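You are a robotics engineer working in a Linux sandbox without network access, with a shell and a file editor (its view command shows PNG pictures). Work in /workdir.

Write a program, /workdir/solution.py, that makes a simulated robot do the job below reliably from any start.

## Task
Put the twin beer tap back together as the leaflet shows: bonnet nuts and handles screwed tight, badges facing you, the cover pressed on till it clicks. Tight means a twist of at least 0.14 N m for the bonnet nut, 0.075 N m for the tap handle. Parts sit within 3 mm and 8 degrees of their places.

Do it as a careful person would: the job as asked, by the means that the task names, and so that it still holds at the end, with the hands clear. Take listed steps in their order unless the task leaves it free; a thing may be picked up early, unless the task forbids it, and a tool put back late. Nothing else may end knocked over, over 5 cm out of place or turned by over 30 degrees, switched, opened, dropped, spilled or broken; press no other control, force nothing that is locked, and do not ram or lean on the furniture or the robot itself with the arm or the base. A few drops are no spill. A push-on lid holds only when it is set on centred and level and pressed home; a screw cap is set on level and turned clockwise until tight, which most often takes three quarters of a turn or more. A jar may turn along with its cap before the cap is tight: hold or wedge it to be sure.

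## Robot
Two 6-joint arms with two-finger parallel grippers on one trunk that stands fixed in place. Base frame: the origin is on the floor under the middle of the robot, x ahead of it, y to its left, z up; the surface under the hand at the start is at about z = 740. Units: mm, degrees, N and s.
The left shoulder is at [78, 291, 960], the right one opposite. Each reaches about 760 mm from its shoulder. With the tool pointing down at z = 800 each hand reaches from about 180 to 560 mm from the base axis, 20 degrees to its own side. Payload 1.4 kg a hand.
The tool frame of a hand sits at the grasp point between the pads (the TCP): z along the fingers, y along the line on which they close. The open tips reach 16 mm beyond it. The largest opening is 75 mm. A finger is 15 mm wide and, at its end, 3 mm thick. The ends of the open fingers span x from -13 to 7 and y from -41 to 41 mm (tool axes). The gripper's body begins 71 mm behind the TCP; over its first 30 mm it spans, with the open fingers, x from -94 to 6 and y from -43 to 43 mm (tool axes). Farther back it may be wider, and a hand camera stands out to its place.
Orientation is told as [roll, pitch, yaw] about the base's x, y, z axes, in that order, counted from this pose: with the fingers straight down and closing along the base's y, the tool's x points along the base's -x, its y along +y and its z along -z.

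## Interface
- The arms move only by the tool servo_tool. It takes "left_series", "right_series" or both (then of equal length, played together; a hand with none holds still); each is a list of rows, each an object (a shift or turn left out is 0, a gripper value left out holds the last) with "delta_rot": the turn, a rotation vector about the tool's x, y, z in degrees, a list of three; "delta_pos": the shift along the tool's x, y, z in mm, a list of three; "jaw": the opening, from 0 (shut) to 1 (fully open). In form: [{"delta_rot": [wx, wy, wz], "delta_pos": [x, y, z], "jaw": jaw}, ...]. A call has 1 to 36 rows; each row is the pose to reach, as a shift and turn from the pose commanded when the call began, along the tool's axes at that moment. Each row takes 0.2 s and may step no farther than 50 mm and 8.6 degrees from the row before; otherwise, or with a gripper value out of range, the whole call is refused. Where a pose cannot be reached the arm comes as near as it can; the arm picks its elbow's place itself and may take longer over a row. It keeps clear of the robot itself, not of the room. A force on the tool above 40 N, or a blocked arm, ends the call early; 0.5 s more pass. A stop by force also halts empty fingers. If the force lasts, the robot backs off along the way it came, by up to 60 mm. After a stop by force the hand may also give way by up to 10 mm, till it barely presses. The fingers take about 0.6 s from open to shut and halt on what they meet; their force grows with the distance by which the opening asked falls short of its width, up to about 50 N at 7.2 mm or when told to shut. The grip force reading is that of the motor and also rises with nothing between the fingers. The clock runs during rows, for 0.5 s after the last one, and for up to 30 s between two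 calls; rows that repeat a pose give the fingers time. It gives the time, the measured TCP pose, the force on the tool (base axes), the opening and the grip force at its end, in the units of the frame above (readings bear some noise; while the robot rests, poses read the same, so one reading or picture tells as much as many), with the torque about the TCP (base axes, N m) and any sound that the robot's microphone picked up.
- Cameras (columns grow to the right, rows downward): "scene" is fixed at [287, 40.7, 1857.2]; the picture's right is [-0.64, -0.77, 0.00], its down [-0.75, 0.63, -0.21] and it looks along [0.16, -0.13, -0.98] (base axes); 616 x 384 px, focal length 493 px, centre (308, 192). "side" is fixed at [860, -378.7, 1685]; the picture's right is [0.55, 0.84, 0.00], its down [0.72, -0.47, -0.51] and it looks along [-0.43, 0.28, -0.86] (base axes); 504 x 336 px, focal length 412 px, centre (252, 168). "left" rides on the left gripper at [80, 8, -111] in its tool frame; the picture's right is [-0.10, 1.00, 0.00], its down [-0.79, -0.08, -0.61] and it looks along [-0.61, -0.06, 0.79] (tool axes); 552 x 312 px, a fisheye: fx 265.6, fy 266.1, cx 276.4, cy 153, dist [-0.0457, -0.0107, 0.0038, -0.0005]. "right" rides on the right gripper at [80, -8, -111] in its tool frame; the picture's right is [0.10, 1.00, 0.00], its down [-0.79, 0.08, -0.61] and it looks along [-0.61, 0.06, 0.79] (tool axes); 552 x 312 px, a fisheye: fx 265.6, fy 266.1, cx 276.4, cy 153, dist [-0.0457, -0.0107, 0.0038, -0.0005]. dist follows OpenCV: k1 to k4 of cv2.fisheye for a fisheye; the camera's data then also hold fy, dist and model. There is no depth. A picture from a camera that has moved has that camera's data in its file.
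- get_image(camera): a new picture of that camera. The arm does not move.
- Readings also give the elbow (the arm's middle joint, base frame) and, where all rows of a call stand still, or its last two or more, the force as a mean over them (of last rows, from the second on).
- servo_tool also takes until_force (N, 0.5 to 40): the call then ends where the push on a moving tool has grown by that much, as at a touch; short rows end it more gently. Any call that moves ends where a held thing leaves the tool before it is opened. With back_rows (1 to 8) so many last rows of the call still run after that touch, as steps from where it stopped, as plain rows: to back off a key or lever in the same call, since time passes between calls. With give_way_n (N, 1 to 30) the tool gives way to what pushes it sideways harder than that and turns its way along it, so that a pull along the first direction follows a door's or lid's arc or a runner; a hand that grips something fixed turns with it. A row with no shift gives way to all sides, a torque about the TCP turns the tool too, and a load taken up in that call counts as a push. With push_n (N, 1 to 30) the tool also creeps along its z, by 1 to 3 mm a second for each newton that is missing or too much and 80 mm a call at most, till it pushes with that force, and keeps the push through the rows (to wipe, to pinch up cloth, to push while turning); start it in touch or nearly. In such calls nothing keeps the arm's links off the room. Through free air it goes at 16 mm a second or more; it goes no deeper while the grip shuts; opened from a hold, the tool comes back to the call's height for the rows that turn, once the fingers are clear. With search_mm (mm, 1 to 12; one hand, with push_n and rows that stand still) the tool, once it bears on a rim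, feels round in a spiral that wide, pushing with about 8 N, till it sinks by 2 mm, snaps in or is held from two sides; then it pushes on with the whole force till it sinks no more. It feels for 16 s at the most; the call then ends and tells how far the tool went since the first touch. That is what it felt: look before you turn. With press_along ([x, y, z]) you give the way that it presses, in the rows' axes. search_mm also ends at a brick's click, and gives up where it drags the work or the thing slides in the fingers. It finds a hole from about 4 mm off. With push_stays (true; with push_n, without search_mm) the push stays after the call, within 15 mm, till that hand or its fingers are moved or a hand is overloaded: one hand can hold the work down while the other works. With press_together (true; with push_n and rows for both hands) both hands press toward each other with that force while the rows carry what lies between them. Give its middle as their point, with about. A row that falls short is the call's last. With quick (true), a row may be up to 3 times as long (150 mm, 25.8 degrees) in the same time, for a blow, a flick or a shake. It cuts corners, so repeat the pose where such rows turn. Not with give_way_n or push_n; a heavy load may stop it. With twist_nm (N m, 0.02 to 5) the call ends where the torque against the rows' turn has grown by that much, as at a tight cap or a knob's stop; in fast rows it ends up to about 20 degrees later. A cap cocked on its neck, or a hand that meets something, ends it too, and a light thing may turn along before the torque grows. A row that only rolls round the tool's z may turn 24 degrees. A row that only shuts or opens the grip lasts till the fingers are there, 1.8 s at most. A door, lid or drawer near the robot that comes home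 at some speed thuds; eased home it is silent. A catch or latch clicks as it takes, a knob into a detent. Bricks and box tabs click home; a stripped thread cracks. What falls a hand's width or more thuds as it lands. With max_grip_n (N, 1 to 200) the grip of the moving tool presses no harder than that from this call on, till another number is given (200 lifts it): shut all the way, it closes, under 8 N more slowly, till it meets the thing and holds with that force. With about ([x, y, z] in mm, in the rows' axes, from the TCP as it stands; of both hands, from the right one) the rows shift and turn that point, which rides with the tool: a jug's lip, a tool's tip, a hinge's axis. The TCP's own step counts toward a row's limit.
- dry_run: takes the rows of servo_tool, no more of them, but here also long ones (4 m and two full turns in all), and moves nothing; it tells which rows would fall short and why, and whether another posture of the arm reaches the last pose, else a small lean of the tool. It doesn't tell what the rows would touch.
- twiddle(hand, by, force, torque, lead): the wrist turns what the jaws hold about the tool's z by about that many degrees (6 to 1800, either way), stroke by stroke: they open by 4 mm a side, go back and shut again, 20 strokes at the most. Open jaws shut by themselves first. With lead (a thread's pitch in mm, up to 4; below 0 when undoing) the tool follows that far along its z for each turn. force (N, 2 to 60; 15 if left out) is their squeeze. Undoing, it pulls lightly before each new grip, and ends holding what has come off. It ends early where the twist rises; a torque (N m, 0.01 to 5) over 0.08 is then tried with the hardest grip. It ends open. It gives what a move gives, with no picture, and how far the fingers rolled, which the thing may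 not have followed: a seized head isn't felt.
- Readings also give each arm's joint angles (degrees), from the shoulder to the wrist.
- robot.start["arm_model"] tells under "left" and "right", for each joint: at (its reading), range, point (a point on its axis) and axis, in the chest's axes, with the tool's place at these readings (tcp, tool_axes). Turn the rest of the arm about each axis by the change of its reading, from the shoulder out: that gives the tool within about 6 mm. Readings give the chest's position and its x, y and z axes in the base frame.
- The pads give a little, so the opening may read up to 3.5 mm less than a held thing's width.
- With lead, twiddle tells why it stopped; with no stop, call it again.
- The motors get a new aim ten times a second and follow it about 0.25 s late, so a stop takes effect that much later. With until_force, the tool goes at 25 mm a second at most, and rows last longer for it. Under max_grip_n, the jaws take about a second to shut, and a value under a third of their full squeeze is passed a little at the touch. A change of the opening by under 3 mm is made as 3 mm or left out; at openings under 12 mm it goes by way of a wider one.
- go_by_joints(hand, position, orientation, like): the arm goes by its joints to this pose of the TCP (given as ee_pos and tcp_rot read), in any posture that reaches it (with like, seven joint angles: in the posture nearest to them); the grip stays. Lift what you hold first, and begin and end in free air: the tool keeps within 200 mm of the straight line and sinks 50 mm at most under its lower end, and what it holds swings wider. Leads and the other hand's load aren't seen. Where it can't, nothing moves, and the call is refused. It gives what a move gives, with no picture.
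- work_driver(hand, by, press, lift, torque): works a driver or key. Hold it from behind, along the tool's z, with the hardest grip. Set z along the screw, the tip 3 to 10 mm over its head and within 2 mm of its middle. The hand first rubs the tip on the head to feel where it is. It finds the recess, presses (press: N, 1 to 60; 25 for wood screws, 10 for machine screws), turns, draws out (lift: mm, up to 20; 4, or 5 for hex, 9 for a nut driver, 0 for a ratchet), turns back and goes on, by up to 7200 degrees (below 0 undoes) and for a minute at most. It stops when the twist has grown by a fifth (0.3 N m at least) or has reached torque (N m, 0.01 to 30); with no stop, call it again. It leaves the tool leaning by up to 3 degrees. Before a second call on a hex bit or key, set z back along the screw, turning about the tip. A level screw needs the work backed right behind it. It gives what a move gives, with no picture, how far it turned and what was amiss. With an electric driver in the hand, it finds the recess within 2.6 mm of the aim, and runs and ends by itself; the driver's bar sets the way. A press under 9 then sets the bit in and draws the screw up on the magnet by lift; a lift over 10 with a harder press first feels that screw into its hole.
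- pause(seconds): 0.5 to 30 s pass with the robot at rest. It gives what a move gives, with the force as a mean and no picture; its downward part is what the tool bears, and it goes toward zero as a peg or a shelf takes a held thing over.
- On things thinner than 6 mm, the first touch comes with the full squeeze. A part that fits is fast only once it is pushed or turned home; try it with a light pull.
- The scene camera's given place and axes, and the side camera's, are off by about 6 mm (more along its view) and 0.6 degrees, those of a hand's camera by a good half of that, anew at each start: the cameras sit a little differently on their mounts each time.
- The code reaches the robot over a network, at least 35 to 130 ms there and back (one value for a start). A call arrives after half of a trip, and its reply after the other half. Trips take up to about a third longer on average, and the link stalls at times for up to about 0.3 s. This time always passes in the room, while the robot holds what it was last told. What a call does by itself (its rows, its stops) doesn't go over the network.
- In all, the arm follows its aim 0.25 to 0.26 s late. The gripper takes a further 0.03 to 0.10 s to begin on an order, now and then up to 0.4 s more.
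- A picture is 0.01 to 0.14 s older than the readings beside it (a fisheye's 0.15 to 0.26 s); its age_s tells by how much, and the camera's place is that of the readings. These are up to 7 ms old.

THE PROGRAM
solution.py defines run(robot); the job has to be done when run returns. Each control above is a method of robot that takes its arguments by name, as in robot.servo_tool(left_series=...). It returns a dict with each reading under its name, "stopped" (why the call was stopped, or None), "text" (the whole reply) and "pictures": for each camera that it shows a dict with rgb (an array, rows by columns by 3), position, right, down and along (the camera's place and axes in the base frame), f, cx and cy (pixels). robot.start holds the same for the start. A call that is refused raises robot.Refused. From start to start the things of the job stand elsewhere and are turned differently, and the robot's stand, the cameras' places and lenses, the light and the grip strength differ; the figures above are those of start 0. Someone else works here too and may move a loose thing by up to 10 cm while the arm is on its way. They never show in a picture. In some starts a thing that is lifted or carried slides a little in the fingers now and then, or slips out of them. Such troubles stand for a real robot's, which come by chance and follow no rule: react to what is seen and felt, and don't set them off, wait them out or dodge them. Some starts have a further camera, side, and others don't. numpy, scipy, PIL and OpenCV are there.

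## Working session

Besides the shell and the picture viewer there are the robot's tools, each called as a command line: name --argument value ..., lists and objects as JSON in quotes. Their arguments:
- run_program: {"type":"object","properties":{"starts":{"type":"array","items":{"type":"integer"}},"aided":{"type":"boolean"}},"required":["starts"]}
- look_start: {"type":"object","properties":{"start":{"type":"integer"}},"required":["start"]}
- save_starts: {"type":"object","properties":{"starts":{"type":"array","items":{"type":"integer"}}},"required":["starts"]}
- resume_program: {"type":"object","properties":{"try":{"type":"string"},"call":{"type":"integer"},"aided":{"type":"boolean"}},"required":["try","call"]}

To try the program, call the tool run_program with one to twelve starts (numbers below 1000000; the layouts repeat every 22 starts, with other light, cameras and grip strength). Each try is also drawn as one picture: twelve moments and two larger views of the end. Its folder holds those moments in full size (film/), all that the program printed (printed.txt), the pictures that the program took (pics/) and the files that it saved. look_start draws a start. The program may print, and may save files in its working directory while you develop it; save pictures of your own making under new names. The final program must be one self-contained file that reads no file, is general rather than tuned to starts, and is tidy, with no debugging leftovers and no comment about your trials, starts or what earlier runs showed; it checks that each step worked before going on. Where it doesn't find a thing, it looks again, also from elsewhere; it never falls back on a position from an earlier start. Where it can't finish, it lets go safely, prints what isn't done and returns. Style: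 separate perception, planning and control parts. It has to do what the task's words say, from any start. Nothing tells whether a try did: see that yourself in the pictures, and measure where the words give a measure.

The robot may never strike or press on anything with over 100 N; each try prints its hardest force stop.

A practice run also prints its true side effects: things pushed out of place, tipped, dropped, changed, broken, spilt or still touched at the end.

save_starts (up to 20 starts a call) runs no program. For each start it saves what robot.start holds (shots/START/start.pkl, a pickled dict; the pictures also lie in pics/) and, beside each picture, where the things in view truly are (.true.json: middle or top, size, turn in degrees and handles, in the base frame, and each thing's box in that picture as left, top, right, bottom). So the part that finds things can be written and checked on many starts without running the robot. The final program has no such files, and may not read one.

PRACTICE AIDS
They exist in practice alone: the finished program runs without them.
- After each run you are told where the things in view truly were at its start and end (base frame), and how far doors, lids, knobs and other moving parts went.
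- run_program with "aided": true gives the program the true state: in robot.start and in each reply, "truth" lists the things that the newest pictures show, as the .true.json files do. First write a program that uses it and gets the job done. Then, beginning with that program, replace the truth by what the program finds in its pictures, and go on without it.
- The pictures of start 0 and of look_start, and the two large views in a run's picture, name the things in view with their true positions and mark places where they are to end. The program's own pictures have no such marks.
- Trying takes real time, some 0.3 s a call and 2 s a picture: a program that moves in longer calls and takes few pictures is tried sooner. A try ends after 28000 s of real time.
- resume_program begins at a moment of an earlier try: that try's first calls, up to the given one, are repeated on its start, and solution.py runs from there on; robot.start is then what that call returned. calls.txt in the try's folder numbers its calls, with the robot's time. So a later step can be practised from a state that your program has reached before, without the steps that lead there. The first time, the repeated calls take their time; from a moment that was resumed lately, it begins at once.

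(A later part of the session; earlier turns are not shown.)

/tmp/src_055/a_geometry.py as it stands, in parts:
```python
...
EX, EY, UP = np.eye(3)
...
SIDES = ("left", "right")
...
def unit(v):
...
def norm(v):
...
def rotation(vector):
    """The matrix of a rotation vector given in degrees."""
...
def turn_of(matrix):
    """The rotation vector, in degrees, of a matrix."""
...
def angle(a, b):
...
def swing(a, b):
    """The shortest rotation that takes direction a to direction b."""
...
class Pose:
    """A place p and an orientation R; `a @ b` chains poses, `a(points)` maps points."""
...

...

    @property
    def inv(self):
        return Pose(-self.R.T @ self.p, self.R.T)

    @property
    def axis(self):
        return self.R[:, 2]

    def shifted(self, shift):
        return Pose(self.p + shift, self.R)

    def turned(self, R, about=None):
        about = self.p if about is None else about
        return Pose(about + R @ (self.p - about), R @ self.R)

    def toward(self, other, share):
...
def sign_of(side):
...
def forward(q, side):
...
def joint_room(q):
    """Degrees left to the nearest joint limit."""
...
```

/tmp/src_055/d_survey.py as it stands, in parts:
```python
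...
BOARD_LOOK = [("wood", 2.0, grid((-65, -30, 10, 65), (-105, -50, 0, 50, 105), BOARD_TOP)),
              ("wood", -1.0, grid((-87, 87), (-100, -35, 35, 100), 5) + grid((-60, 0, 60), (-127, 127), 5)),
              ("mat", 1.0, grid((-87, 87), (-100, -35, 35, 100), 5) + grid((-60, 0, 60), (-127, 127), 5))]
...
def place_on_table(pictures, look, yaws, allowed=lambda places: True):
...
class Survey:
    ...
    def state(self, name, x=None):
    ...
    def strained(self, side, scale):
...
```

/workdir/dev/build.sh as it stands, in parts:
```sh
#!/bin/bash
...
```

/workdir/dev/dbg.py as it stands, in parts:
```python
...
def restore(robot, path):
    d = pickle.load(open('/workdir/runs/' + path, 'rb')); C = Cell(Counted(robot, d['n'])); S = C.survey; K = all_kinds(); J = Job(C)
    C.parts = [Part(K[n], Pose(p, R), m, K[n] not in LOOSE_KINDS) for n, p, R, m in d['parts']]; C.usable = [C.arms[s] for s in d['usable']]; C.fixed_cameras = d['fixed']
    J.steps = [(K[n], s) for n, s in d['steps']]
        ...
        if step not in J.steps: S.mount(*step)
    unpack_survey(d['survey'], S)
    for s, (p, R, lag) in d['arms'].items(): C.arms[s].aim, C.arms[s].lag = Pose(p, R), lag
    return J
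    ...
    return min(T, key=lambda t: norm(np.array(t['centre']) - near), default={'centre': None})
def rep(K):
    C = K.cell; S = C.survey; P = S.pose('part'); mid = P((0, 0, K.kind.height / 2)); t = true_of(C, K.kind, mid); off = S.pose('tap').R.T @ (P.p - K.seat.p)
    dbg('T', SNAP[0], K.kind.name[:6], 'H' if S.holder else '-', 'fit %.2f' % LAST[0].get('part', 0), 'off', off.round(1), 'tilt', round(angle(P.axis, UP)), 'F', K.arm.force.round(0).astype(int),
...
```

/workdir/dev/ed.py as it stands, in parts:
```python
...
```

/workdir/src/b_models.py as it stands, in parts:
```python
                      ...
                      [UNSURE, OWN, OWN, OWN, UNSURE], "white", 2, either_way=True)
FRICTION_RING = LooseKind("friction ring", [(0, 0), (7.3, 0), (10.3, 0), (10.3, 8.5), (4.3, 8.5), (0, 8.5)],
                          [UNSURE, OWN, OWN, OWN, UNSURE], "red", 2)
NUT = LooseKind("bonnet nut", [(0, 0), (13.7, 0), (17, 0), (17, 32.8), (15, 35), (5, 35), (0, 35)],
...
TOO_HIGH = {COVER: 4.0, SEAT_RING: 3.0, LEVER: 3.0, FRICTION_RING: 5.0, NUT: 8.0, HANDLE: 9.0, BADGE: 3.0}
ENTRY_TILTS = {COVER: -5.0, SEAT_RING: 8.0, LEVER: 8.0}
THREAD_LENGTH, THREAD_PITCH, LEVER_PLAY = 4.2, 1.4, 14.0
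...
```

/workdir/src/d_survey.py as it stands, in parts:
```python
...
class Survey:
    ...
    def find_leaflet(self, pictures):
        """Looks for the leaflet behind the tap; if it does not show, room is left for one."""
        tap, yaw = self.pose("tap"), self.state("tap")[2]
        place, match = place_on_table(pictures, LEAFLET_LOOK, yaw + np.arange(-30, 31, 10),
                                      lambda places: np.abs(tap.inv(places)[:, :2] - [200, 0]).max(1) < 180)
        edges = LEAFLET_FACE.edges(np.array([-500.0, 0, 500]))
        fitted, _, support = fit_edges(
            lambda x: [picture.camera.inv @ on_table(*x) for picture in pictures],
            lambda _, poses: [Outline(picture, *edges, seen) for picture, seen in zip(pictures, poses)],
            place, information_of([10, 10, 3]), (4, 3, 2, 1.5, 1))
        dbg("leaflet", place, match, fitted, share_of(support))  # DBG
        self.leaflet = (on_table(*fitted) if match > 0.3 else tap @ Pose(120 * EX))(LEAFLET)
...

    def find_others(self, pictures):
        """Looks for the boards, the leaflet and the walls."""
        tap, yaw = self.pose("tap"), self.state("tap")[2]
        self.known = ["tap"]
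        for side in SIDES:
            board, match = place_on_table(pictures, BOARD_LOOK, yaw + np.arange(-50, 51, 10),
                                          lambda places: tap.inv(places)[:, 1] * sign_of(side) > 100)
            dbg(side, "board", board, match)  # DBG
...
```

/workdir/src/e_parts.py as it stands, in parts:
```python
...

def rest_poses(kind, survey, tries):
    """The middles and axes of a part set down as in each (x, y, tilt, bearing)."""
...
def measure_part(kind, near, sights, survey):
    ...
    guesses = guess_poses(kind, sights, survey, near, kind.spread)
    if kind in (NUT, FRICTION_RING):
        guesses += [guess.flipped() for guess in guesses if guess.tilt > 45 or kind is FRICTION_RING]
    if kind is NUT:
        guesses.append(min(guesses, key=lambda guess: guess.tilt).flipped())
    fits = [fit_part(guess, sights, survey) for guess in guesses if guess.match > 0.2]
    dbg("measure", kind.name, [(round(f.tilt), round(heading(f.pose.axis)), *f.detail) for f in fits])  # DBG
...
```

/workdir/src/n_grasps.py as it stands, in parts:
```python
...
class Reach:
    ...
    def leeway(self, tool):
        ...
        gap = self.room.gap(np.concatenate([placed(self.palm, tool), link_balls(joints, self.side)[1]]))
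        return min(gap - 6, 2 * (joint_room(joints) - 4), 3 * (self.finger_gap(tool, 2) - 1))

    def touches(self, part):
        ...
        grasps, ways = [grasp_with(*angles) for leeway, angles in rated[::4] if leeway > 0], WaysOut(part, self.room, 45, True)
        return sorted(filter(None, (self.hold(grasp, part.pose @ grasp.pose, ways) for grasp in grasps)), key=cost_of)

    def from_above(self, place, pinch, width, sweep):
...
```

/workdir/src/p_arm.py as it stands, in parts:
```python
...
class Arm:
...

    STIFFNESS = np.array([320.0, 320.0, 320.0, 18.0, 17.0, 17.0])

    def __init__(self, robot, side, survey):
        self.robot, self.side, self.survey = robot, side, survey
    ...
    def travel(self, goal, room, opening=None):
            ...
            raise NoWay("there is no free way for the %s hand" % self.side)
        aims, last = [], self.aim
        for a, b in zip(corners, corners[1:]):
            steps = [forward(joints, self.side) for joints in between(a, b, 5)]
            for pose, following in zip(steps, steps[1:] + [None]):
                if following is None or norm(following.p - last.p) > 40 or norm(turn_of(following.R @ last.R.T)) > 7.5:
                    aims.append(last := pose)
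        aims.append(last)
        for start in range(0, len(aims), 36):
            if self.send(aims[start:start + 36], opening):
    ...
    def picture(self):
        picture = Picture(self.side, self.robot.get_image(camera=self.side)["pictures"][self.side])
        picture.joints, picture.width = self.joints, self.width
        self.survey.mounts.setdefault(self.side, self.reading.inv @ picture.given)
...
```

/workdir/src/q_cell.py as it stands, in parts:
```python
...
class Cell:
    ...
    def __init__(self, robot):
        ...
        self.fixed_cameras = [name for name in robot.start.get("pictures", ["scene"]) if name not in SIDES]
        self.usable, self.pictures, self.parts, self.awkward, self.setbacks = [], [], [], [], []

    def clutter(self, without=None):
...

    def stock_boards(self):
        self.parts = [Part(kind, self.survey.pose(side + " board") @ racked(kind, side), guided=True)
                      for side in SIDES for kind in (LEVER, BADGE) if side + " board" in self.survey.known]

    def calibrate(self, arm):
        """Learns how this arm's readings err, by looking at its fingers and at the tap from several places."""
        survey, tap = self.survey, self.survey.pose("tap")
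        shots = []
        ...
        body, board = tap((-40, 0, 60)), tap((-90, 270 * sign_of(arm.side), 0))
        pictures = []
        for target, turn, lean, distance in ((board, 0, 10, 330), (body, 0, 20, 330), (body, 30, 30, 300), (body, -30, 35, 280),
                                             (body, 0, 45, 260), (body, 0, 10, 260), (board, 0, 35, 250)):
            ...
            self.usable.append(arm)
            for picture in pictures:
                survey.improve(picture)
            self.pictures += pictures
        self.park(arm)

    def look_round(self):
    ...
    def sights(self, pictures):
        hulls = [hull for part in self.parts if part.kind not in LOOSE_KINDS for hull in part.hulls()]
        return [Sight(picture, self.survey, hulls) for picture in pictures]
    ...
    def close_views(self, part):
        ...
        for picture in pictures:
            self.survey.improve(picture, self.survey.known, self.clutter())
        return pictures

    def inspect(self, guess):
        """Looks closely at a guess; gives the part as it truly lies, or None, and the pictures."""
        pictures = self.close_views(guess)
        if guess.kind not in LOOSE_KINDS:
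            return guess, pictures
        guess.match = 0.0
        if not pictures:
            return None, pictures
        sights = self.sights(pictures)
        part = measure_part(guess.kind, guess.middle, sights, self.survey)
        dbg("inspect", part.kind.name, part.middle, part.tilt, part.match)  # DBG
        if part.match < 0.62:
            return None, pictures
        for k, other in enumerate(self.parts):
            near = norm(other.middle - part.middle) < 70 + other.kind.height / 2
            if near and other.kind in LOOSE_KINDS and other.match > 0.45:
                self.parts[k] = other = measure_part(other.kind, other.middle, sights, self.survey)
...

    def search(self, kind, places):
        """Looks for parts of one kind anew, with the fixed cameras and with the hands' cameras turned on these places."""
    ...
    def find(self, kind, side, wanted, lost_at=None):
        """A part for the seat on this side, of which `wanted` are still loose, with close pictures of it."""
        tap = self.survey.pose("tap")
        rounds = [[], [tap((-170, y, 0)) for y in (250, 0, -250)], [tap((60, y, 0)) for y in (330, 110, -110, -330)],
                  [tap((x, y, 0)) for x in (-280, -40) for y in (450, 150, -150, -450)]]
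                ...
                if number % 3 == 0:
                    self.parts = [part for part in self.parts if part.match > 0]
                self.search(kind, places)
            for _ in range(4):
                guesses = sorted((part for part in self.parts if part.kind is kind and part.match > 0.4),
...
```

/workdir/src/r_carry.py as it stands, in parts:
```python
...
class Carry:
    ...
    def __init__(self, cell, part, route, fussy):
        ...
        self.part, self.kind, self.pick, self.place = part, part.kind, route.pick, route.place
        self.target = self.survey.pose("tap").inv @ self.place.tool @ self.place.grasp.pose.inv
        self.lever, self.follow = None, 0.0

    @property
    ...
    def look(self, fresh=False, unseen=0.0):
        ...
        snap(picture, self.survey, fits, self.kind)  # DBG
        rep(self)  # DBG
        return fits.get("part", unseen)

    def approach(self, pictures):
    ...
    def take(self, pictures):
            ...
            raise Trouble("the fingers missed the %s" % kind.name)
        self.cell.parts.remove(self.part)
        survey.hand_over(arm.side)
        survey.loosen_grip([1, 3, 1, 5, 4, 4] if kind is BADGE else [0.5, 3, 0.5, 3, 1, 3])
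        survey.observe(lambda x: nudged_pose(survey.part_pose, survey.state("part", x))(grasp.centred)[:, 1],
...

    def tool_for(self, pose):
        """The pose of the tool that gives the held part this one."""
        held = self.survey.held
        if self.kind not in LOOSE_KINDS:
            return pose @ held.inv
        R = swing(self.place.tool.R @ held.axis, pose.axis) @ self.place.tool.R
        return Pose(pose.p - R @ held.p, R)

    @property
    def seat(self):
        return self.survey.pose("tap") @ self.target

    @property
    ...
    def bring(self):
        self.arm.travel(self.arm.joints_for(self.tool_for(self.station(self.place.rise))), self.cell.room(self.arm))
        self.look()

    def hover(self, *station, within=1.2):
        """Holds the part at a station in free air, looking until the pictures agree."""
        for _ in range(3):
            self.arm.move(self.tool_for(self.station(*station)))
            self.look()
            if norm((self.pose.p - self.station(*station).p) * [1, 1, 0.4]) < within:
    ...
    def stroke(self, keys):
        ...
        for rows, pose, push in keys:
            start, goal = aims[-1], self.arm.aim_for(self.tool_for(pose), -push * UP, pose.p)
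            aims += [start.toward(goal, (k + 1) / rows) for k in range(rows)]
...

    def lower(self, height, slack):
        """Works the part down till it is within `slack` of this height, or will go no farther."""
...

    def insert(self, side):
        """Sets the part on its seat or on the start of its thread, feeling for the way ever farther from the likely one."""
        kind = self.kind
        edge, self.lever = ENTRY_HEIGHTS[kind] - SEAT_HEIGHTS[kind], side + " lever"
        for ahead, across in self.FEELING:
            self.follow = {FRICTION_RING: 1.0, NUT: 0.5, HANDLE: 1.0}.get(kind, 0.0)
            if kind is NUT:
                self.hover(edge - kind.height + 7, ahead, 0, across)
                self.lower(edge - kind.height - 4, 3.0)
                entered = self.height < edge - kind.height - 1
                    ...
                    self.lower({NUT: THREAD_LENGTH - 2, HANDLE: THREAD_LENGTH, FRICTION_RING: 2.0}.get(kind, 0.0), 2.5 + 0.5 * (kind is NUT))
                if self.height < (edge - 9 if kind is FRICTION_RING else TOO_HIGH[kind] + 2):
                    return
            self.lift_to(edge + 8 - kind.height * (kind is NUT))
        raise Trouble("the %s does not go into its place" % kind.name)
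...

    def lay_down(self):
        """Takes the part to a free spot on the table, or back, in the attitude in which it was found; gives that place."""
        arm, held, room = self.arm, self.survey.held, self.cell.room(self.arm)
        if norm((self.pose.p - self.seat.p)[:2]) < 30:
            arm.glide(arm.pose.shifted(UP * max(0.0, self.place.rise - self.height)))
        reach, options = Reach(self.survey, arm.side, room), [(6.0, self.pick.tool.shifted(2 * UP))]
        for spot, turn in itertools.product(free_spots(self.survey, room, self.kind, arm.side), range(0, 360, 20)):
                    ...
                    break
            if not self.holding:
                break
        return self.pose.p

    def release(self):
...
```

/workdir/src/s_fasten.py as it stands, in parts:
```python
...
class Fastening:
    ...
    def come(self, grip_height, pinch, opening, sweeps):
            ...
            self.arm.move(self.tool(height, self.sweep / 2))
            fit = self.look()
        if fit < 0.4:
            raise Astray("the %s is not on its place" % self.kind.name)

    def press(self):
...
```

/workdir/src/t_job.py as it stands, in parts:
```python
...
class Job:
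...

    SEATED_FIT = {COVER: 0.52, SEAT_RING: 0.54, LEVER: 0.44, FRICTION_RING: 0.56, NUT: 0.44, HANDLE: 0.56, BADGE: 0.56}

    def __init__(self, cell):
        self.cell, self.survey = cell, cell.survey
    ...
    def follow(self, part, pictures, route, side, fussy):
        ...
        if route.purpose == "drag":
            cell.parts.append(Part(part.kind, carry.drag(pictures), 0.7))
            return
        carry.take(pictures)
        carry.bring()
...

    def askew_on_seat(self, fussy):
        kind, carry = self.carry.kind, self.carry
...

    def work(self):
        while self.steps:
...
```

```bash
cd /workdir && cat > /tmp/e1.py <<'E'
from ed import *
# ---- arm: stale pictures
sub('p_arm','''        aims, last = [], self.aim
        for a, b in zip(corners, corners[1:]):
            steps = [forward(joints, self.side) for joints in between(a, b, 5)]
            for pose, following in zip(steps, steps[1:] + [None]):
                if following is None or norm(following.p - last.p) > 40 or norm(turn_of(following.R @ last.R.T)) > 7.5:
                    aims.append(last := pose)
        aims.append(last)
''','''        aims, last, last_joints = [], self.aim, self.joints
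        for a, b in zip(corners, corners[1:]):
            steps = [(forward(joints, self.side), joints) for joints in between(a, b, 5)]
            for step, (pose, joints) in zip(steps, steps[1:]):
                if max(norm(pose.p - last.p) / 40, norm(turn_of(pose.R @ last.R.T)) / 7.5, np.abs(joints - last_joints).max() / 8) > 1:
                    last, last_joints = step
                    aims.append(last)
            last, last_joints = steps[-1]
            aims.append(last)
        aims += [last] * (5 if goal[2] < self.STRETCHED else 1)
''')
sub('p_arm','''    STIFFNESS = np.array([320.0, 320.0, 320.0, 18.0, 17.0, 17.0])
''','''    STIFFNESS = np.array([320.0, 320.0, 320.0, 18.0, 17.0, 17.0])
    STRETCHED = 45.0  # With its elbow at less than this angle the arm is slow to come to rest.
''')
sub('p_arm','''        picture = Picture(self.side, self.robot.get_image(camera=self.side)["pictures"][self.side])
        picture.joints''','''        """A picture of the hand's camera, taken at rest, in which the fingers are marked as hiding what lies behind them."""
        for _ in range(4):
            before = self.reading
            self.read(self.robot.get_image(camera=self.side))
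            if norm(self.reading.p - before.p) < 0.5:
                break
            dbg("CREEP", norm(self.reading.p - before.p))  # DBG
            self.read(self.robot.pause(seconds=0.5))
        picture = Picture(self.side, self.reply["pictures"][self.side])
        picture.joints''')

# ---- survey: boards, retry with a bent arm
sub('d_survey','''        tap, yaw = self.pose("tap"), self.state("tap")[2]
        self.known = ["tap"]
        for side in SIDES:
            board, match = place_on_table(pictures, BOARD_LOOK, yaw + np.arange(-50, 51, 10),
                                          lambda places: tap.inv(places)[:, 1] * sign_of(side) > 100)
            dbg(side, "board", board, match)  # DBG
            if match > 0.4:
                self.reset(side + " board", board, [6, 6, 2.5])
''','''        self.known = ["tap"]
        for side in SIDES:
            self.find_board(side, pictures)
''')
sub('d_survey','''    def find_others(self, pictures):
''','''    def find_board(self, side, pictures):
        tap, yaw = self.pose("tap"), self.state("tap")[2]
        board, match = place_on_table(pictures, BOARD_LOOK, yaw + np.arange(-50, 51, 10),
                                      lambda places: tap.inv(places)[:, 1] * sign_of(side) > 100)
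        dbg(side, "board", board, match)  # DBG
        if match > 0.4:
            self.reset(side + " board", board, [6, 6, 2.5])

    def find_others(self, pictures):
''')

# ---- parts: colour share
sub('e_parts','''def rest_poses(kind''','''def colour_share(part, pictures):
    """How much of the outside of a part has its colour, as far as the pictures have a free view of that place."""
    kind, coloured, seen = part.kind, 0.0, 1e-6
    for picture in pictures:
        uv = picture.pixels(part.surface)
        facing = np.maximum(kind.normals @ part.pose.R.T @ unit(picture.camera.p - part.middle), 0)
        weights = facing * kind.areas * (kind.looks == OWN) * look_up(picture.free, uv)
        coloured, seen = coloured + weights @ look_up(picture.colour(kind.colour), uv), seen + weights.sum()
    return coloured / seen


def rest_poses(kind''')

# ---- cell: racks
sub('q_cell','''        self.usable, self.pictures, self.parts, self.awkward, self.setbacks = [], [], [], [], []
''','''        self.racked = {(kind, side): Part(kind, Pose(), 0.0, guided=True) for side in SIDES for kind in (LEVER, BADGE)}
        self.parts = list(self.racked.values())
        self.usable, self.pictures, self.awkward, self.setbacks = [], [], [], []
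''')
cut('q_cell','    def stock_boards(self):','    def calibrate(','''    def stock_boards(self):
        """Puts the levers and badges where their boards are now."""
        for (kind, side), part in self.racked.items():
            if side + " board" in self.survey.known:
                part.pose, part.match = self.survey.pose(side + " board") @ racked(kind, side), 1.0

''')
sub('q_cell','''for part in self.parts if part.kind not in LOOSE_KINDS for hull''','''for part in self.parts if part.guided and part.match > 0 for hull''')
sub('q_cell','''        for picture in pictures:
            self.survey.improve(picture, self.survey.known, self.clutter())
        return pictures

''','''        for picture in pictures:
            picture.fits = self.survey.improve(picture, self.survey.known, self.clutter())
        return pictures

''')
sub('q_cell','''        if guess.kind not in LOOSE_KINDS:
            return guess, pictures
''','')
cut('q_cell','    def search(self, kind, places):','        pictures = []\n','''    def look_at(self, places):
        """New pictures from the fixed cameras, and from the hands' cameras turned on these places."""
''')
sub('q_cell','''            self.survey.improve(picture, self.survey.known, self.clutter())
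        self.take_stock(pictures, [kind])

''','''            self.survey.improve(picture, self.survey.known, self.clutter())
        return pictures

    def find_racked(self, kind, side):
        """The lever or the badge on the board of this side, with close pictures of it."""
        survey, part, board = self.survey, self.racked[kind, side], side + " board"
        if part not in self.parts:
            raise Hopeless("the %s has fallen" % kind.name)
        for aside in (0, 250, 400):
            if aside:
                survey.find_board(side, self.look_at([survey.pose("tap")((-90, aside * sign_of(side), 0))]))
                self.stock_boards()
            pictures = self.close_views(part) if board in survey.known else []
            if any(picture.fits.get(board, 0) >= 0.4 for picture in pictures):
                self.stock_boards()
                return part, pictures
        raise Hopeless("the %s board could not be found" % side)

''')
sub('q_cell','''        tap = self.survey.pose("tap")
        rounds = [[], [tap''','''        if kind not in LOOSE_KINDS:
            return self.find_racked(kind, side)
        tap = self.survey.pose("tap")
        rounds = [[], [tap''')
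sub('q_cell','''                    self.parts = [part for part in self.parts if part.match > 0]
                self.search(kind, places)
''','''                    self.parts = [part for part in self.parts if part.match > 0 or part.guided]
                self.take_stock(self.look_at(places), [kind])
''')

# ---- grasps: room round the fingertips when dragging
sub('n_grasps','''        return sorted(filter(None, (self.hold(grasp, part.pose @ grasp.pose, ways) for grasp in grasps)), key=cost_of)
''','''        holds = list(filter(None, (self.hold(grasp, part.pose @ grasp.pose, ways) for grasp in grasps)))
        for hold in holds:
            hold.cost += 8 / max(self.finger_gap(hold.tool.shifted(-2 * UP), 2), 0.5)
        return sorted(holds, key=cost_of)
''')
sub('n_grasps','''3 * (self.finger_gap(tool, 2) - 1))''','''2 * (self.finger_gap(tool, 2) - 1))''')

# ---- carry
sub('r_carry','''        self.target = self.survey.pose("tap").inv @ self.place.tool @ self.place.grasp.pose.inv
        self.lever, self.follow = None, 0.0
''','''        self.lever, self.follow, self.drift, self.at_seat = None, 0.0, np.zeros(3), False
        self.aim_at("tap", self.place)

    def aim_at(self, base, place):
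        """Makes the part's place that of this Hold, to be found by way of the thing `base`."""
        self.base, self.place = base, place
        self.target = self.survey.pose(base).inv @ place.tool @ place.grasp.pose.inv
''')
sub('r_carry','''        return self.survey.pose("tap") @ self.target
''','''        return self.survey.pose(self.base) @ self.target
''')
cut('r_carry','    def tool_for(self, pose):','    @property\n    def seat','''    def tool_for(self, pose):
        """The pose of the tool that gives the held part this one, or, if the arm cannot do that, at least its foot."""
        held, planned = self.survey.held, self.place.tool.R
        wanted = swing(planned @ held.axis, pose.axis) @ planned if self.kind in LOOSE_KINDS else pose.R @ held.R.T
        for share in np.linspace(1, 0, 11):
            R = rotation(share * turn_of(wanted @ planned.T)) @ planned
            tool = Pose(pose.p - R @ held.p, R)
            if joint_room(self.survey.joints_for(self.arm.side, tool)) > 0:
                break
        return tool

''')
sub('r_carry','''        for _ in range(3):
            self.arm.move(self.tool_for(self.station(*station)))
''','''        self.drift = np.zeros(3)
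        for _ in range(3):
            self.arm.move(self.tool_for(self.station(*station)))
''')
sub('r_carry','''self.arm.aim_for(self.tool_for(pose), -push * UP, pose.p)''','''self.arm.aim_for(self.tool_for(pose.shifted(-self.drift)), -push * UP, pose.p)''')
cut('r_carry','    def lower(self, height, slack):','    def insert(','''    @property
    def aside(self):
        """How far the part's foot is off the line on which it should come down."""
        return (self.pose.p - self.station(self.height).p) * [1, 1, 0]

    def lower(self, height, slack):
        """Works the part down till it is within `slack` of this height, making up for the arm's drifting off the line."""
        for deeper, sway in ((1, 2), (4, 3), (7, 3), (7, 4)):
            dbg("TRY lower", self.kind.name, height, deeper, self.drift)  # DBG
            self.work_down(height - deeper, sway)
            if self.height < height + slack:
                break
            self.drift = np.clip(self.drift + 0.8 * self.aside * (norm(self.aside) > 1.5), -6, 6)

''')
sub('r_carry','''        edge, self.lever = ENTRY_HEIGHTS[kind] - SEAT_HEIGHTS[kind], side + " lever"
''','''        edge, self.lever, self.at_seat = ENTRY_HEIGHTS[kind] - SEAT_HEIGHTS[kind], side + " lever", True
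''')
sub('r_carry','''                if self.height < (edge - 9 if kind is FRICTION_RING else TOO_HIGH[kind] + 2):
                    return
''','''                on_the_rim = kind is NUT and self.height > THREAD_LENGTH + 1.3 and norm(self.aside) > 3
                if self.height < (edge - 9 if kind is FRICTION_RING else TOO_HIGH[kind] + 2) and not on_the_rim:
                    return
''')
sub('r_carry','''    def lay_down(self):
        """Takes the part to a free spot on the table, or back, in the attitude in which it was found; gives that place."""
        arm, held, room = self.arm, self.survey.held, self.cell.room(self.arm)
        if norm((self.pose.p - self.seat.p)[:2]) < 30:
            arm.glide(arm.pose.shifted(UP * max(0.0, self.place.rise - self.height)))
''','''    def withdraw(self):
        """Lifts the part clear if it is at its place."""
        if norm(self.aside) < 30:
            self.arm.glide(self.arm.pose.shifted(UP * max(0.0, self.place.rise - self.height)))

    def put_back(self, side):
        """Sets a lever or a badge back into the rack on the board of this side."""
        rack, depth = self.cell.racked[self.kind, side], RACK_DEPTHS[self.kind]
        self.aim_at(side + " board", self.pick)
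        self.target = min((racked(self.kind, side) @ turn for turn in symmetries_of(self.kind, False, 180)),
                          key=lambda pose: norm(pose.R - self.target.R))
        self.bring()
        for ahead, across in self.FEELING:
            if self.pass_edge(depth, ahead, across):
                self.lower(0.0, 2.5)
                break
            self.lift_to(depth + 8)
        self.cell.parts.append(rack)

    def lay_down(self):
        """Takes the part to a free spot on the table, or back, in the attitude in which it was found."""
        arm, held, room = self.arm, self.survey.held, self.cell.room(self.arm)
''')
sub('r_carry','''            if not self.holding:
                break
        return self.pose.p
''','''            if not self.holding:
                break
''')
sub('b_models','''ENTRY_TILTS = {''','''RACK_DEPTHS = {LEVER: 26.0, BADGE: 16.0}
ENTRY_TILTS = {''')

# ---- fastening
sub('s_fasten','''        rep(self)  # DBG
        return fits.get("part", 0.0)
''','''        rep(self)  # DBG
''')
sub('s_fasten','''            fit = self.look()
        if fit < 0.4:
            raise Astray("the %s is not on its place" % self.kind.name)
''','''            self.look()
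''')
E
dev/py /tmp/e1.py; grep -n "self.data\|self.joints\|self.tool" src/c_fit.py | head -5; grep -n "^import\|^from" src/a_geometry.py; grep -n -A4 "^def joint_room" src/*.py | cut -c1-160
```

```text
28:        self.data = {k: v for k, v in data.items() if k != "rgb"}  # DBG
35:        self.joints = self.tool = self.width = None
1:import itertools
2:import math
3:from contextlib import suppress
4:from functools import cached_property, lru_cache
6:import cv2
7:import numpy as np
8:from scipy.sparse.csgraph import dijkstra
9:from scipy.spatial import ConvexHull
10:from scipy.spatial.transform import Rotation
src/a_geometry.py:177:def joint_room(q):
src/a_geometry.py-178-    """Degrees left to the nearest joint limit."""
src/a_geometry.py-179-    return -99.0 if q is None else float(min((q - JOINT_LOW).min(), (JOINT_HIGH - q).min()))
src/a_geometry.py-180-
src/a_geometry.py-181-
```

```bash
cd /workdir && cat dev/lib.py | cut -c1-200 | head -70; grep -n "measure fric\|inspect fric\|^STEP fric\|^Route fric" runs/056_start18/log.txt | cut -c1-260; grep -n "^T .* fricti" runs/056_start18/log.txt | cut -c1-130 | head -30
```

```text
import os
os.environ['OMP_NUM_THREADS']='1';os.environ['OPENBLAS_NUM_THREADS']='1'
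import json,glob,pickle,time,sys
from PIL import Image
VERB=[1]
def dbg(*a):
    if VERB[0]:print(*a)
for _f in sorted(glob.glob('/workdir/src/[a-y]_*.py')): exec(compile(open(_f).read(),_f,'exec'))
np.set_printoptions(suppress=True,linewidth=200,precision=2)
_u=open('/workdir/dev/util.py').read();exec(_u[_u.index('def load'):_u.index('def tri')])
def zoom(pic,uv=None,box=None,k=3,col=(255,0,255),gamma=1):
    im=pic.rgb if gamma==1 else (255*(pic.rgb/255)**gamma).astype(np.uint8)
    x0,y0,x1,y1=[int(v) for v in box] if box is not None else (0,0,im.shape[1],im.shape[0])
    M=np.array([[k,0,-x0*k+(k-1)/2],[0,k,-y0*k+(k-1)/2]],float)
    im=cv2.warpAffine(im,M,(int((x1-x0)*k),int((y1-y0)*k)),flags=cv2.INTER_CUBIC)
    if uv is not None:
        for U,c in (uv if isinstance(uv,list) else [(uv,col)]):
            for a in U@M[:,:2].T+M[:,2]:
                if abs(a).max()<1e4: cv2.circle(im,tuple(np.round(a).astype(int)),1 if k>=3 else 0,c,-1)
    return im
def label(im,t): cv2.putText(im,str(t),(3,13),0,.45,(255,255,0),1,cv2.LINE_AA);return im

def reading(o,s):
    r=o[s+'_tcp_rot'];return Pose(o[s+'_ee_pos'],rz(r[2])@ry(r[1])@rx(r[0])@TOOL_DOWN)
def runpics(folder,s):
    d=start(s);gm={k:reading(d,k).inv@Picture(k,d['pictures'][k]).given for k in SIDES};out=[]
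    for f in sorted(glob.glob(folder+'/pics/*.png')):
        n=f[:-4].split('_')[-1];p=Picture(n,load(f));p.no=int(os.path.basename(f).split('_')[0])
        if n in SIDES: p.joints=inverse(p.given@gm[n].inv,n)
        out.append(p)
    return out,gm
def blank(p,w=75):
    for s in (1,-1): p.cover(p.tool([c for l in FINGER_LEVELS for c in finger_corners(l,w,s)]),3)
    p.cover(p.tool(grid(np.linspace(-94, 8, 5), np.linspace(-60, 60, 9), -62)), 3)
exec(open('/workdir/dev/dbg.py').read().replace('def dbg(','def dbg_('))
def data(pat): return pickle.load(open(sorted(glob.glob('/workdir/runs/%s/d.pkl'%pat))[-1],'rb'))
SETS={13:'020',14:'020',15:'021',0:'021',1:'021',6:'021',18:'021',4:'021'}
def dataset(s):
    D=data('%s_start%d'%(SETS[s],s));S=unpack_survey(D['survey'])
    B=[t for t in D['truth'] if t['name']=='parts board'];a=[];b=[]
    for t in B:
        n=min(('left board','right board'),key=lambda n:norm(S.pose(n).p[:2]-t['centre'][:2]));a.append(S.pose(n).p);b.append(np.r_[t['centre'][:2],TABLE])
    a,b=np.array(a),np.array(b);dy=heading(a[1]-a[0])-heading(b[1]-b[0]) if len(a)>1 else 0
    G=Pose(a.mean(0),rz(dy))@Pose(-b.mean(0))
    for t in D['truth']+[t for t,_,_ in D['parts']]:t['c']=G(t['centre'])
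    return D,S
NAMES={'manifold cover':COVER,'seat ring':SEAT_RING,'friction ring':FRICTION_RING,'bonnet nut':NUT,'tap handle':HANDLE}
def racks(S):return [h for s in SIDES for k in(LEVER,BADGE) for h in Part(k,S.pose(s+' board')@racked(k,s)).hulls()]
def leaf(S,s):
    import ast
    l=[l for l in open(glob.glob('/workdir/runs/%s_start%d/log.txt'%(SETS[s],s))[0]) if l.startswith('leaflet')][-1]
    S.leaflet=on_table(*ast.literal_eval(l[8:l.index(']')+1]))(LEAFLET)
def snaps(run):
    out=[]
    with open((glob.glob('/workdir/runs/%s/snaps.pkl'%run) or sorted(glob.glob('/workdir/runs/%s*/snaps.pkl'%run)))[-1],'rb') as f:
        while True:
            try: out.append(pickle.load(f))
            except EOFError: return out
class _R:
    def __init__(s,n): s.start=start(n); s.Refused=Exception
def job_at(path):
    import re
    return restore(_R(int(re.search(r'start(\d+)',path).group(1))%22),path)
def replay(J,run,numbers):
    """the run's own pictures, placed by the job's survey"""
    C=J.cell;S=C.survey;d=C.robot.start;gm={k:reading(d,k).inv@Picture(k,d['pictures'][k]).given for k in SIDES};out=[]
    for f in sorted(glob.glob('/workdir/runs/%s/pics/*.png'%run),key=lambda x:int(os.path.basename(x).split('_')[0])):
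        no=int(os.path.basename(f).split('_')[0]);n=f[:-4].split('_')[-1]
        if no in numbers:
            p=Picture(n,load(f));p.no=no
417:STEP friction ring left
423:measure friction ring [(91, 100, 0.89, 0.73), (86, -75, 0.88, 0.69), (0, 153, 0.63, 0.46), (90, -77, 0.89, 0.7), (100, 93, 0.86, 0.73), (180, -96, 0.61, 0.46)]
424:inspect friction ring [490.55, 10.84, 750.26] 90.94 0.81
425:Route fric rest 4.23 ('left', 21, 20) [-42.0, 170.0, 10.0] 91
467:measure friction ring [(90, 124, 0.93, 0.82), (85, -61, 0.86, 0.7), (0, 63, 0.76, 0.59), (88, -61, 0.85, 0.69), (90, 124, 0.93, 0.82), (179, -105, 0.69, 0.52)]
468:inspect friction ring [316.34, 29.66, 750.27] 90.1 0.87
469:Route fric fit 2.32 ('right', 20, 70) [-217.0, 188.0, 10.0] 90
527:STEP friction ring right
610:measure friction ring []
611:inspect friction ring [670.86, -81.13, 751.05] 74.85 0.11
617:measure friction ring [(90, 11, 0.26, 0.37), (0, -120, 0.18, 0.65), (48, 99, 0.36, 0.77), (90, -173, 0.4, 0.82), (180, 58, 0.18, 0.65), (134, -81, 0.15, 0.67)]
618:inspect friction ring [554.98, -128.73, 755.89] 89.98 0.61
431:T 45 fricti - fit 0.77 off [174.3, -20.1, -0.0] tilt 91 F [-4, 2, 1] true -15.3 t90 e-t [1, 0, 0]
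434:T 46 fricti - fit 0.76 off [174.2, -20.3, 0.0] tilt 92 F [0, -1, 3] true -15.3 t90 e-t [1, 0, 0]
446:T 47 fricti H fit 0.79 off [173.8, -19.8, 40.1] tilt 90 F [1, 0, -2] true 24.7 t91 e-t [1, 1, 0]
452:T 48 fricti H fit 0.80 off [2.2, -1.3, 33.5] tilt 90 F [2, -3, -1] true 18.7 t91 e-t [1, 0, 0]
459:T 49 fricti H fit 0.78 off [-0.1, 0.3, 7.9] tilt 90 F [-2, 2, 2] true -7.3 t91 e-t [1, 0, 0]
476:T 50 fricti - fit 0.61 off [-139.8, 115.6, -103.5] tilt 90 F [-3, -6, 0] true -117.8 t90 e-t [1, 0, -1] ('lev', [1, 2], 0)
479:T 51 fricti - fit 0.67 off [-139.8, 115.5, -103.4] tilt 91 F [1, 5, -1] true -117.8 t90 e-t [1, 0, -1] ('lev', [1, 2], 0)
492:T 52 fricti H fit 0.68 off [-139.9, 116.1, -58.5] tilt 91 F [2, 4, -2] true -73.8 t90 e-t [0, 0, 1] ('lev', [1, 2], 0)
498:T 53 fricti H fit 0.74 off [1.0, -2.0, 53.6] tilt 0 F [0, 0, 2] true 53.2 t179 e-t [1, 2, 0] ('lev', [1, 2], 0)
506:T 54 fricti H fit 0.76 off [0.8, -0.3, 41.7] tilt 0 F [0, 0, 2] true 41.2 t179 e-t [2, 2, 0] ('lev', [1, 2], 0)
513:T 55 fricti H fit 0.74 off [0.3, 0.2, 31.0] tilt 0 F [-1, 1, 2] true 30.2 t179 e-t [1, 1, 0] ('lev', [1, 2], 0)
521:T 56 fricti H fit 0.60 off [-1.7, 1.6, 0.5] tilt 0 F [2, 0, 2] true 0.2 t179 e-t [1, 2, 0] ('lev', [1, 1], 2)
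525:T 57 fricti - fit 0.74 off [-1.4, 0.4, 0.4] tilt 3 F [0, 0, -3] true 0.2 t180 e-t [2, 1, 0] ('lev', [-4, 2], 0)
```

```bash
cd /workdir && cat > /tmp/a.py <<'E'
from lib import *
VERB[0]=0
def crop(s,k=7,r=24,overlay=False):
    p=unpack(s['pic']); seen=Pose(*s['seen']); K=all_kinds()[s['kind']]
    uv=p.lens(seen((0,0,K.height/2)))
    r=int(15*p.focal[0]/norm(seen.p)); k=280/(2*r)
    im=zoom(p,None,(uv[0]-r,uv[1]-r,uv[0]+r,uv[1]+r),k,gamma=.7)[::-1,::-1].copy()
    return label(cv2.resize(im,(280,280)),'%d %s'%(s['no'],s['held']))
S=snaps('056_start18'); A=[crop(s) for s in S if s['no'] in (45,46,47,50,51,52,53,55,56,57)]
S=[s for s in snaps('056_start12') if s['kind']=='friction ring']; A+=[crop(s) for s in (S[1],S[2],S[4],S[6],S[7])]
im=np.vstack([np.hstack(A[i:i+5]) for i in (0,5,10)]); Image.fromarray(im).save('/workdir/v/a.png')
E
rm -f v/a.png; dev/py /tmp/a.py
```

```text
(no output)
```

View /workdir/v/a.png

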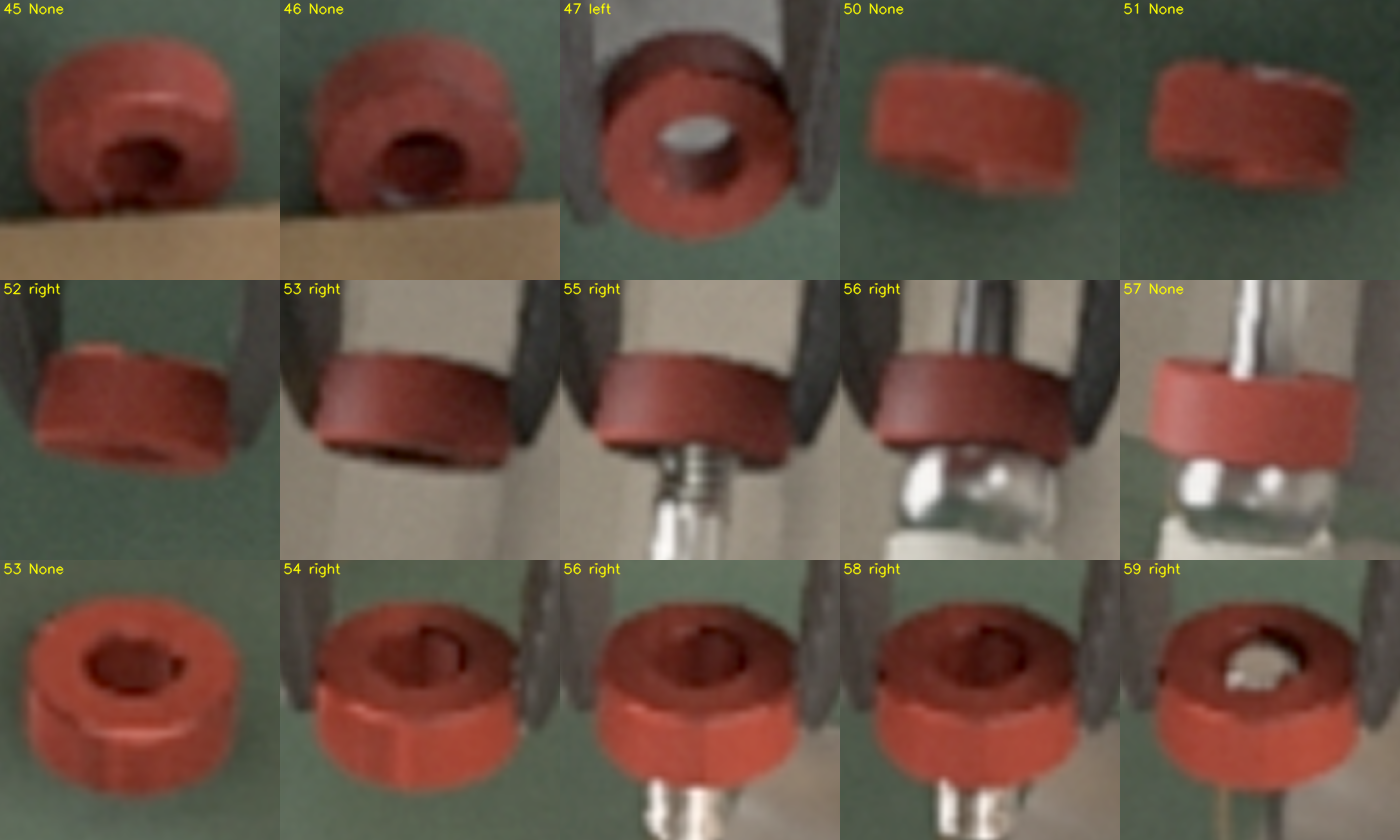

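```bash
cd /workdir && cat > /tmp/e2.py <<'E'
from ed import *
sub('b_models','''[(0, 0), (7.3, 0), (10.3, 0), (10.3, 8.5), (4.3, 8.5), (0, 8.5)],
                          [UNSURE, OWN, OWN, OWN, UNSURE], "red", 2)''','''[(0, 0), (4.3, 0), (10.3, 0), (10.3, 8.5), (4.3, 8.5), (0, 8.5)],
                          [UNSURE, OWN, OWN, OWN, UNSURE], "red", 2, either_way=True)''')
sub('e_parts','''    if kind in (NUT, FRICTION_RING):
        guesses += [guess.flipped() for guess in guesses if guess.tilt > 45 or kind is FRICTION_RING]
    if kind is NUT:
        guesses.append(min(guesses, key=lambda guess: guess.tilt).flipped())
''','''    if kind is NUT:
        guesses += [guess.flipped() for guess in guesses if guess.tilt > 45 or guess.tilt < 1]
''')
sub('c_fit','self.joints = self.tool = self.width = None','self.joints = self.tool = self.width = self.fits = None')
cut('t_job','    def askew_on_seat(self, fussy):','    def work(self):','''    def sits_askew(self, kind, side, fussy):
        pose, seat = self.survey.pose("part"), self.survey.pose("tap") @ seat_of(kind, side)
        most_tilt = 15 if kind is LEVER else 4.5 if kind is BADGE and fussy else 9
        return pose.p[2] - seat.p[2] > TOO_HIGH[kind] or angle(pose.axis, UP) > most_tilt

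    def check_seat(self, kind, side, fussy):
        """Makes sure that the part which was let go sits on its seat, or on the start of its thread."""
        cell, survey, least = self.cell, self.survey, self.SEATED_FIT[kind]
        if kind in (FRICTION_RING, NUT, HANDLE):
            survey.loosen(side + " lever", [3, 0.5])
        fit = self.carry.look() if self.carry else 0.0
        if fit < least + 0.08 or kind in (NUT, BADGE) or self.sits_askew(kind, side, fussy):
            proper = (survey.pose("tap") @ seat_of(kind, side)).shifted(THREAD_LENGTH * UP * (kind in (NUT, HANDLE)))
            guesses = [(proper, [0.6, 0.6, 2, 3, 3, 3])]
            if norm((survey.pose("part").p - proper.p) * [1, 1, 0.4]) < 30:
                guesses.append((survey.pose("part"), [2, 2, 3, 6, 6, 6]))
            cell.parts.append(expected := Part(kind, guesses[-1][0]))
            try:
                pictures = cell.close_views(expected)
            finally:
                cell.parts.remove(expected)
            fit = survey.refind(guesses, pictures, cell.clutter()) if pictures else fit
            pictures and (snap(pictures[-1], survey, {"part": fit}, kind), rep(self.carry or expected, cell, proper))  # DBG
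            if kind is NUT and pictures:
                ring = Part(FRICTION_RING, survey.pose("tap") @ seat_of(FRICTION_RING, side))
                dbg("RED", colour_share(ring, pictures))  # DBG
                least = 0.0 if colour_share(ring, pictures) < self.RING_HIDDEN else np.inf
        if fit < least:
            raise Astray("the %s is not on its place" % kind.name)
        if fit >= self.SEATED_FIT[kind] and self.sits_askew(kind, side, fussy):
            self.take_off_again(kind)

    def take_off_again(self, kind):
        self.askew = Part(kind, self.survey.pose("part"), guided=True)
        self.cell.parts.append(self.askew)
        raise Astray("the %s sits askew" % kind.name)

    def let_go(self, side):
        """After a mishap: sets down what is still held, frees the hands, and notes where to look for the part.

        Tells whether the part may have stayed on its seat.
        """
        carry, cell = self.carry, self.cell
        if carry and carry.holding:
            with suppress(Trouble):
                carry.withdraw()
                if carry.holding:
                    carry.lay_down() if carry.kind in LOOSE_KINDS else carry.put_back(side)
        on_seat = bool(carry) and carry.at_seat and not carry.holding
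        if carry:
            lying = carry.part in cell.parts and not carry.taken
            cell.setbacks.append((carry.arm.side, (carry.pick if lying else carry.place).tool))
            if lying:
                cell.awkward.append(carry.part.middle)
                carry.part.match = 0.5 if carry.kind in LOOSE_KINDS else 1.0
            if carry.holding:
                with suppress(Trouble):
                    carry.release()
        self.survey.hand_over(None)
        self.carry, self.lost_at = None, self.survey.pose("part").p if carry else self.lost_at
        for arm in cell.arms.values():
            arm.back_off()
        return on_seat

    def fasten(self, kind, side):
        if kind is COVER:
            Fastening(self.cell, kind, side).press()
        elif kind in (NUT, HANDLE):
            Fastening(self.cell, kind, side).screw()

    def fit(self, kind, side):
        """Does one step of the leaflet, trying again after mishaps."""
        moves, mishaps, on_seat = 0, 0, False
        while moves + mishaps < 24:
            try:
                on_seat = on_seat or self.move_part(kind, side, moves <= mishaps // 3, mishaps < 4)
                if not on_seat:
                    moves += 1
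                    continue
                self.check_seat(kind, side, mishaps < 2)
                self.carry = self.lost_at = None
                self.fasten(kind, side)
                self.survey.mount(kind, side)
                self.cell.setbacks.clear()
                return
            except Trouble as trouble:
                dbg("TROUBLE", kind.name, side, trouble)  # DBG
                mishaps += 1
                on_seat = (self.let_go(side) or on_seat) and not isinstance(trouble, Astray)
                if isinstance(trouble, Astray) and self.lost_at is None:
                    self.lost_at = self.survey.pose("part").p
                if isinstance(trouble, Hopeless):
                    raise
        raise Trouble("the %s could not be brought to its place" % kind.name)

''')
sub('t_job','''BADGE: 0.56}
''','''BADGE: 0.56}
    RING_HIDDEN = 0.3  # Less red than this shows at the friction ring's place once the nut is over it.
''')
sub('t_job','''        if fit >= self.SEATED_FIT[kind] and self.sits_askew(kind, side, fussy):
            self.take_off_again(kind)

    def take_off_again(self, kind):
        self.askew = Part(kind, self.survey.pose("part"), guided=True)
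        self.cell.parts.append(self.askew)
        raise Astray("the %s sits askew" % kind.name)
''','''        if fit >= self.SEATED_FIT[kind] and self.sits_askew(kind, side, fussy):
            self.askew = Part(kind, survey.pose("part"), guided=True)
            cell.parts.append(self.askew)
            raise Astray("the %s sits askew" % kind.name)
''')
sub('t_job','''            cell.parts.append(Part(part.kind, carry.drag(pictures), 0.7))
            return
''','''            cell.parts.append(Part(part.kind, carry.drag(pictures), 0.7))
            return
''')
sub('t_job','''lying = carry.part in cell.parts and not carry.taken''','''lying = not carry.taken''')
sub('r_carry','''        self.lever, self.follow, self.drift, self.at_seat = None, 0.0, np.zeros(3), False
''','''        self.lever, self.follow, self.drift = None, 0.0, np.zeros(3)
        self.taken = self.at_seat = False
''')
sub('r_carry','''        self.cell.parts.remove(self.part)
''','''        self.cell.parts.remove(self.part)
        self.taken = True
''')
sub('/workdir/dev/dbg.py','''def rep(K):
    C = K.cell;''','''def rep(K, cell=None, seat=None):
    if isinstance(K, Part): K = __import__('types').SimpleNamespace(cell=cell, kind=K.kind, seat=seat, arm=cell.usable[0])
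    C = K.cell;''')
sub('/workdir/dev/dbg.py','''    C.parts = [Part(K[n], Pose(p, R), m, K[n] not in LOOSE_KINDS) for n, p, R, m in d['parts']]; C.usable''','''    C.parts = [Part(K[n], Pose(p, R), m) for n, p, R, m in d['parts'] if K[n] in LOOSE_KINDS] + [part for (k, s), part in C.racked.items() if (k.name, s) in d['steps']]; C.usable''')
sub('/workdir/dev/dbg.py','''    unpack_survey(d['survey'], S)
''','''    unpack_survey(d['survey'], S); C.stock_boards()
''')
E
dev/py /tmp/e2.py; cat > /tmp/a.py <<'E'
from lib import *
VERB[0]=0
# red share at the friction ring's place: with the ring bare, and with the nut over it
for run in ('056_start12','056_start5','056_start16'):
    out={}
    S=snaps(run)
    for a,s in zip(S,S[1:]):
        if s['held'] is None and s['kind'] in ('friction ring','bonnet nut'):
            p=unpack(s['pic']); P=p.camera@Pose(*s['seen'])
            if P.p[2]<820: continue
            ring=Part(FRICTION_RING,P if s['kind'][0]=='f' else Pose(np.r_[P.p[:2],TABLE+113.8]))
            out.setdefault(s['kind'],[]).append(round(float(colour_share(ring,[p])),2))
    print(run,out)
E
dev/py /tmp/a.py
```

```text
056_start12 {'friction ring': [0.86, 0.86], 'bonnet nut': [0.0, 0.02, 0.0, 0.0, 0.0, 0.0, 0.0, 0.0, 0.01, 0.03, 0.03, 0.02]}
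056_start5 {'friction ring': [0.86, 0.86], 'bonnet nut': [0.0, 0.0, 0.02, 0.0, 0.0, 0.0, 0.0, 0.0, 0.0, 0.0, 0.02, 0.0, 0.02, 0.01, 0.0]}
056_start16 {'friction ring': [0.85, 0.9], 'bonnet nut': [0.0, 0.01, 0.0, 0.0, 0.0, 0.01, 0.0, 0.04, 0.0]}
```

```bash
cd /workdir && cat > /tmp/e3.py <<'E'
from ed import *
cut('t_job','''        carry, cell = self.carry, self.cell
        if carry and carry.holding:''','    def fasten(','''        carry, cell, on_seat = self.carry, self.cell, False
        if carry:
            cell.setbacks.append((carry.arm.side, (carry.place if carry.taken else carry.pick).tool))
            if not carry.taken:
                cell.awkward.append(carry.part.middle)
                carry.part.match = 0.5 if carry.kind in LOOSE_KINDS else 1.0
            with suppress(Trouble):
                carry.give_up(side)
            on_seat, self.lost_at = carry.at_seat, carry.pose.p
        self.carry = None
        self.survey.hand_over(None)
        for arm in cell.arms.values():
            arm.back_off()
        return on_seat

''')
cut('r_carry','    def withdraw(self):','    def put_back(','''    def give_up(self, side):
        """Takes a part that is still held away from its place, and leaves it where it can be taken again."""
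        if self.holding and norm(self.aside) < 30:
            self.arm.glide(self.arm.pose.shifted(UP * max(0.0, self.place.rise - self.height)))
        if self.holding:
            self.at_seat = False
            if self.kind in LOOSE_KINDS:
                self.lay_down()
            else:
                self.put_back(side)
            self.release()

''')
E
dev/py /tmp/e3.py; cat > dev/x8.py <<'E'


def run(robot):
    J = restore(robot, '056_start1/cp_10.pkl'); C = J.cell; S = C.survey; arm = C.arms['left']
    for q in ([11.55, 66.84, 27.32, 79.8, 61.29, -71.79], [11.55, 66.84, 27.32, 79.8, 90, -20]):
        C.park(arm)
        arm.travel(np.array(q), C.room(arm))
        p = C.picture('left'); x0, c0 = S.x.copy(), S.covariance.copy()
        S.strained('left', 5); f = S.improve(p, S.known, C.clutter())
        print(np.round(arm.joints, 1), round(f['tap'], 2), np.round((S.state('left') - x0[S.SLOTS['left']])[6:12], 2))
        S.x, S.covariance = x0, c0
    for kind, side in ((LEVER, 'left'), (BADGE, 'right'), (LEVER, 'right'), (BADGE, 'left')):
        dbg('STEP', kind.name, side)
        part, pictures = C.find(kind, side, 1)
        J.carry = carry = Carry(C, part, J.routes(part, side).best(True), True)
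        carry.take(pictures); carry.bring()
        print(kind.name, side, J.let_go(side), np.round(carry.pose.p - part.pose.p, 1), part in C.parts)
    for arm in C.arms.values(): C.park(arm)
E
dev/build.sh dev/x8.py; grep CHECKPOINT runs/056_start1/log.txt
```

```text
2914 solution.py
CHECKPOINT 13 call 44 real 61 cpu 18 rss 436
CHECKPOINT 12 call 85 real 98 cpu 24 rss 436
CHECKPOINT 11 call 109 real 123 cpu 29 rss 436
CHECKPOINT 10 call 134 real 148 cpu 34 rss 436
CHECKPOINT 9 call 171 real 188 cpu 41 rss 436
CHECKPOINT 8 call 203 real 223 cpu 48 rss 436
CHECKPOINT 7 call 254 real 285 cpu 61 rss 436
```

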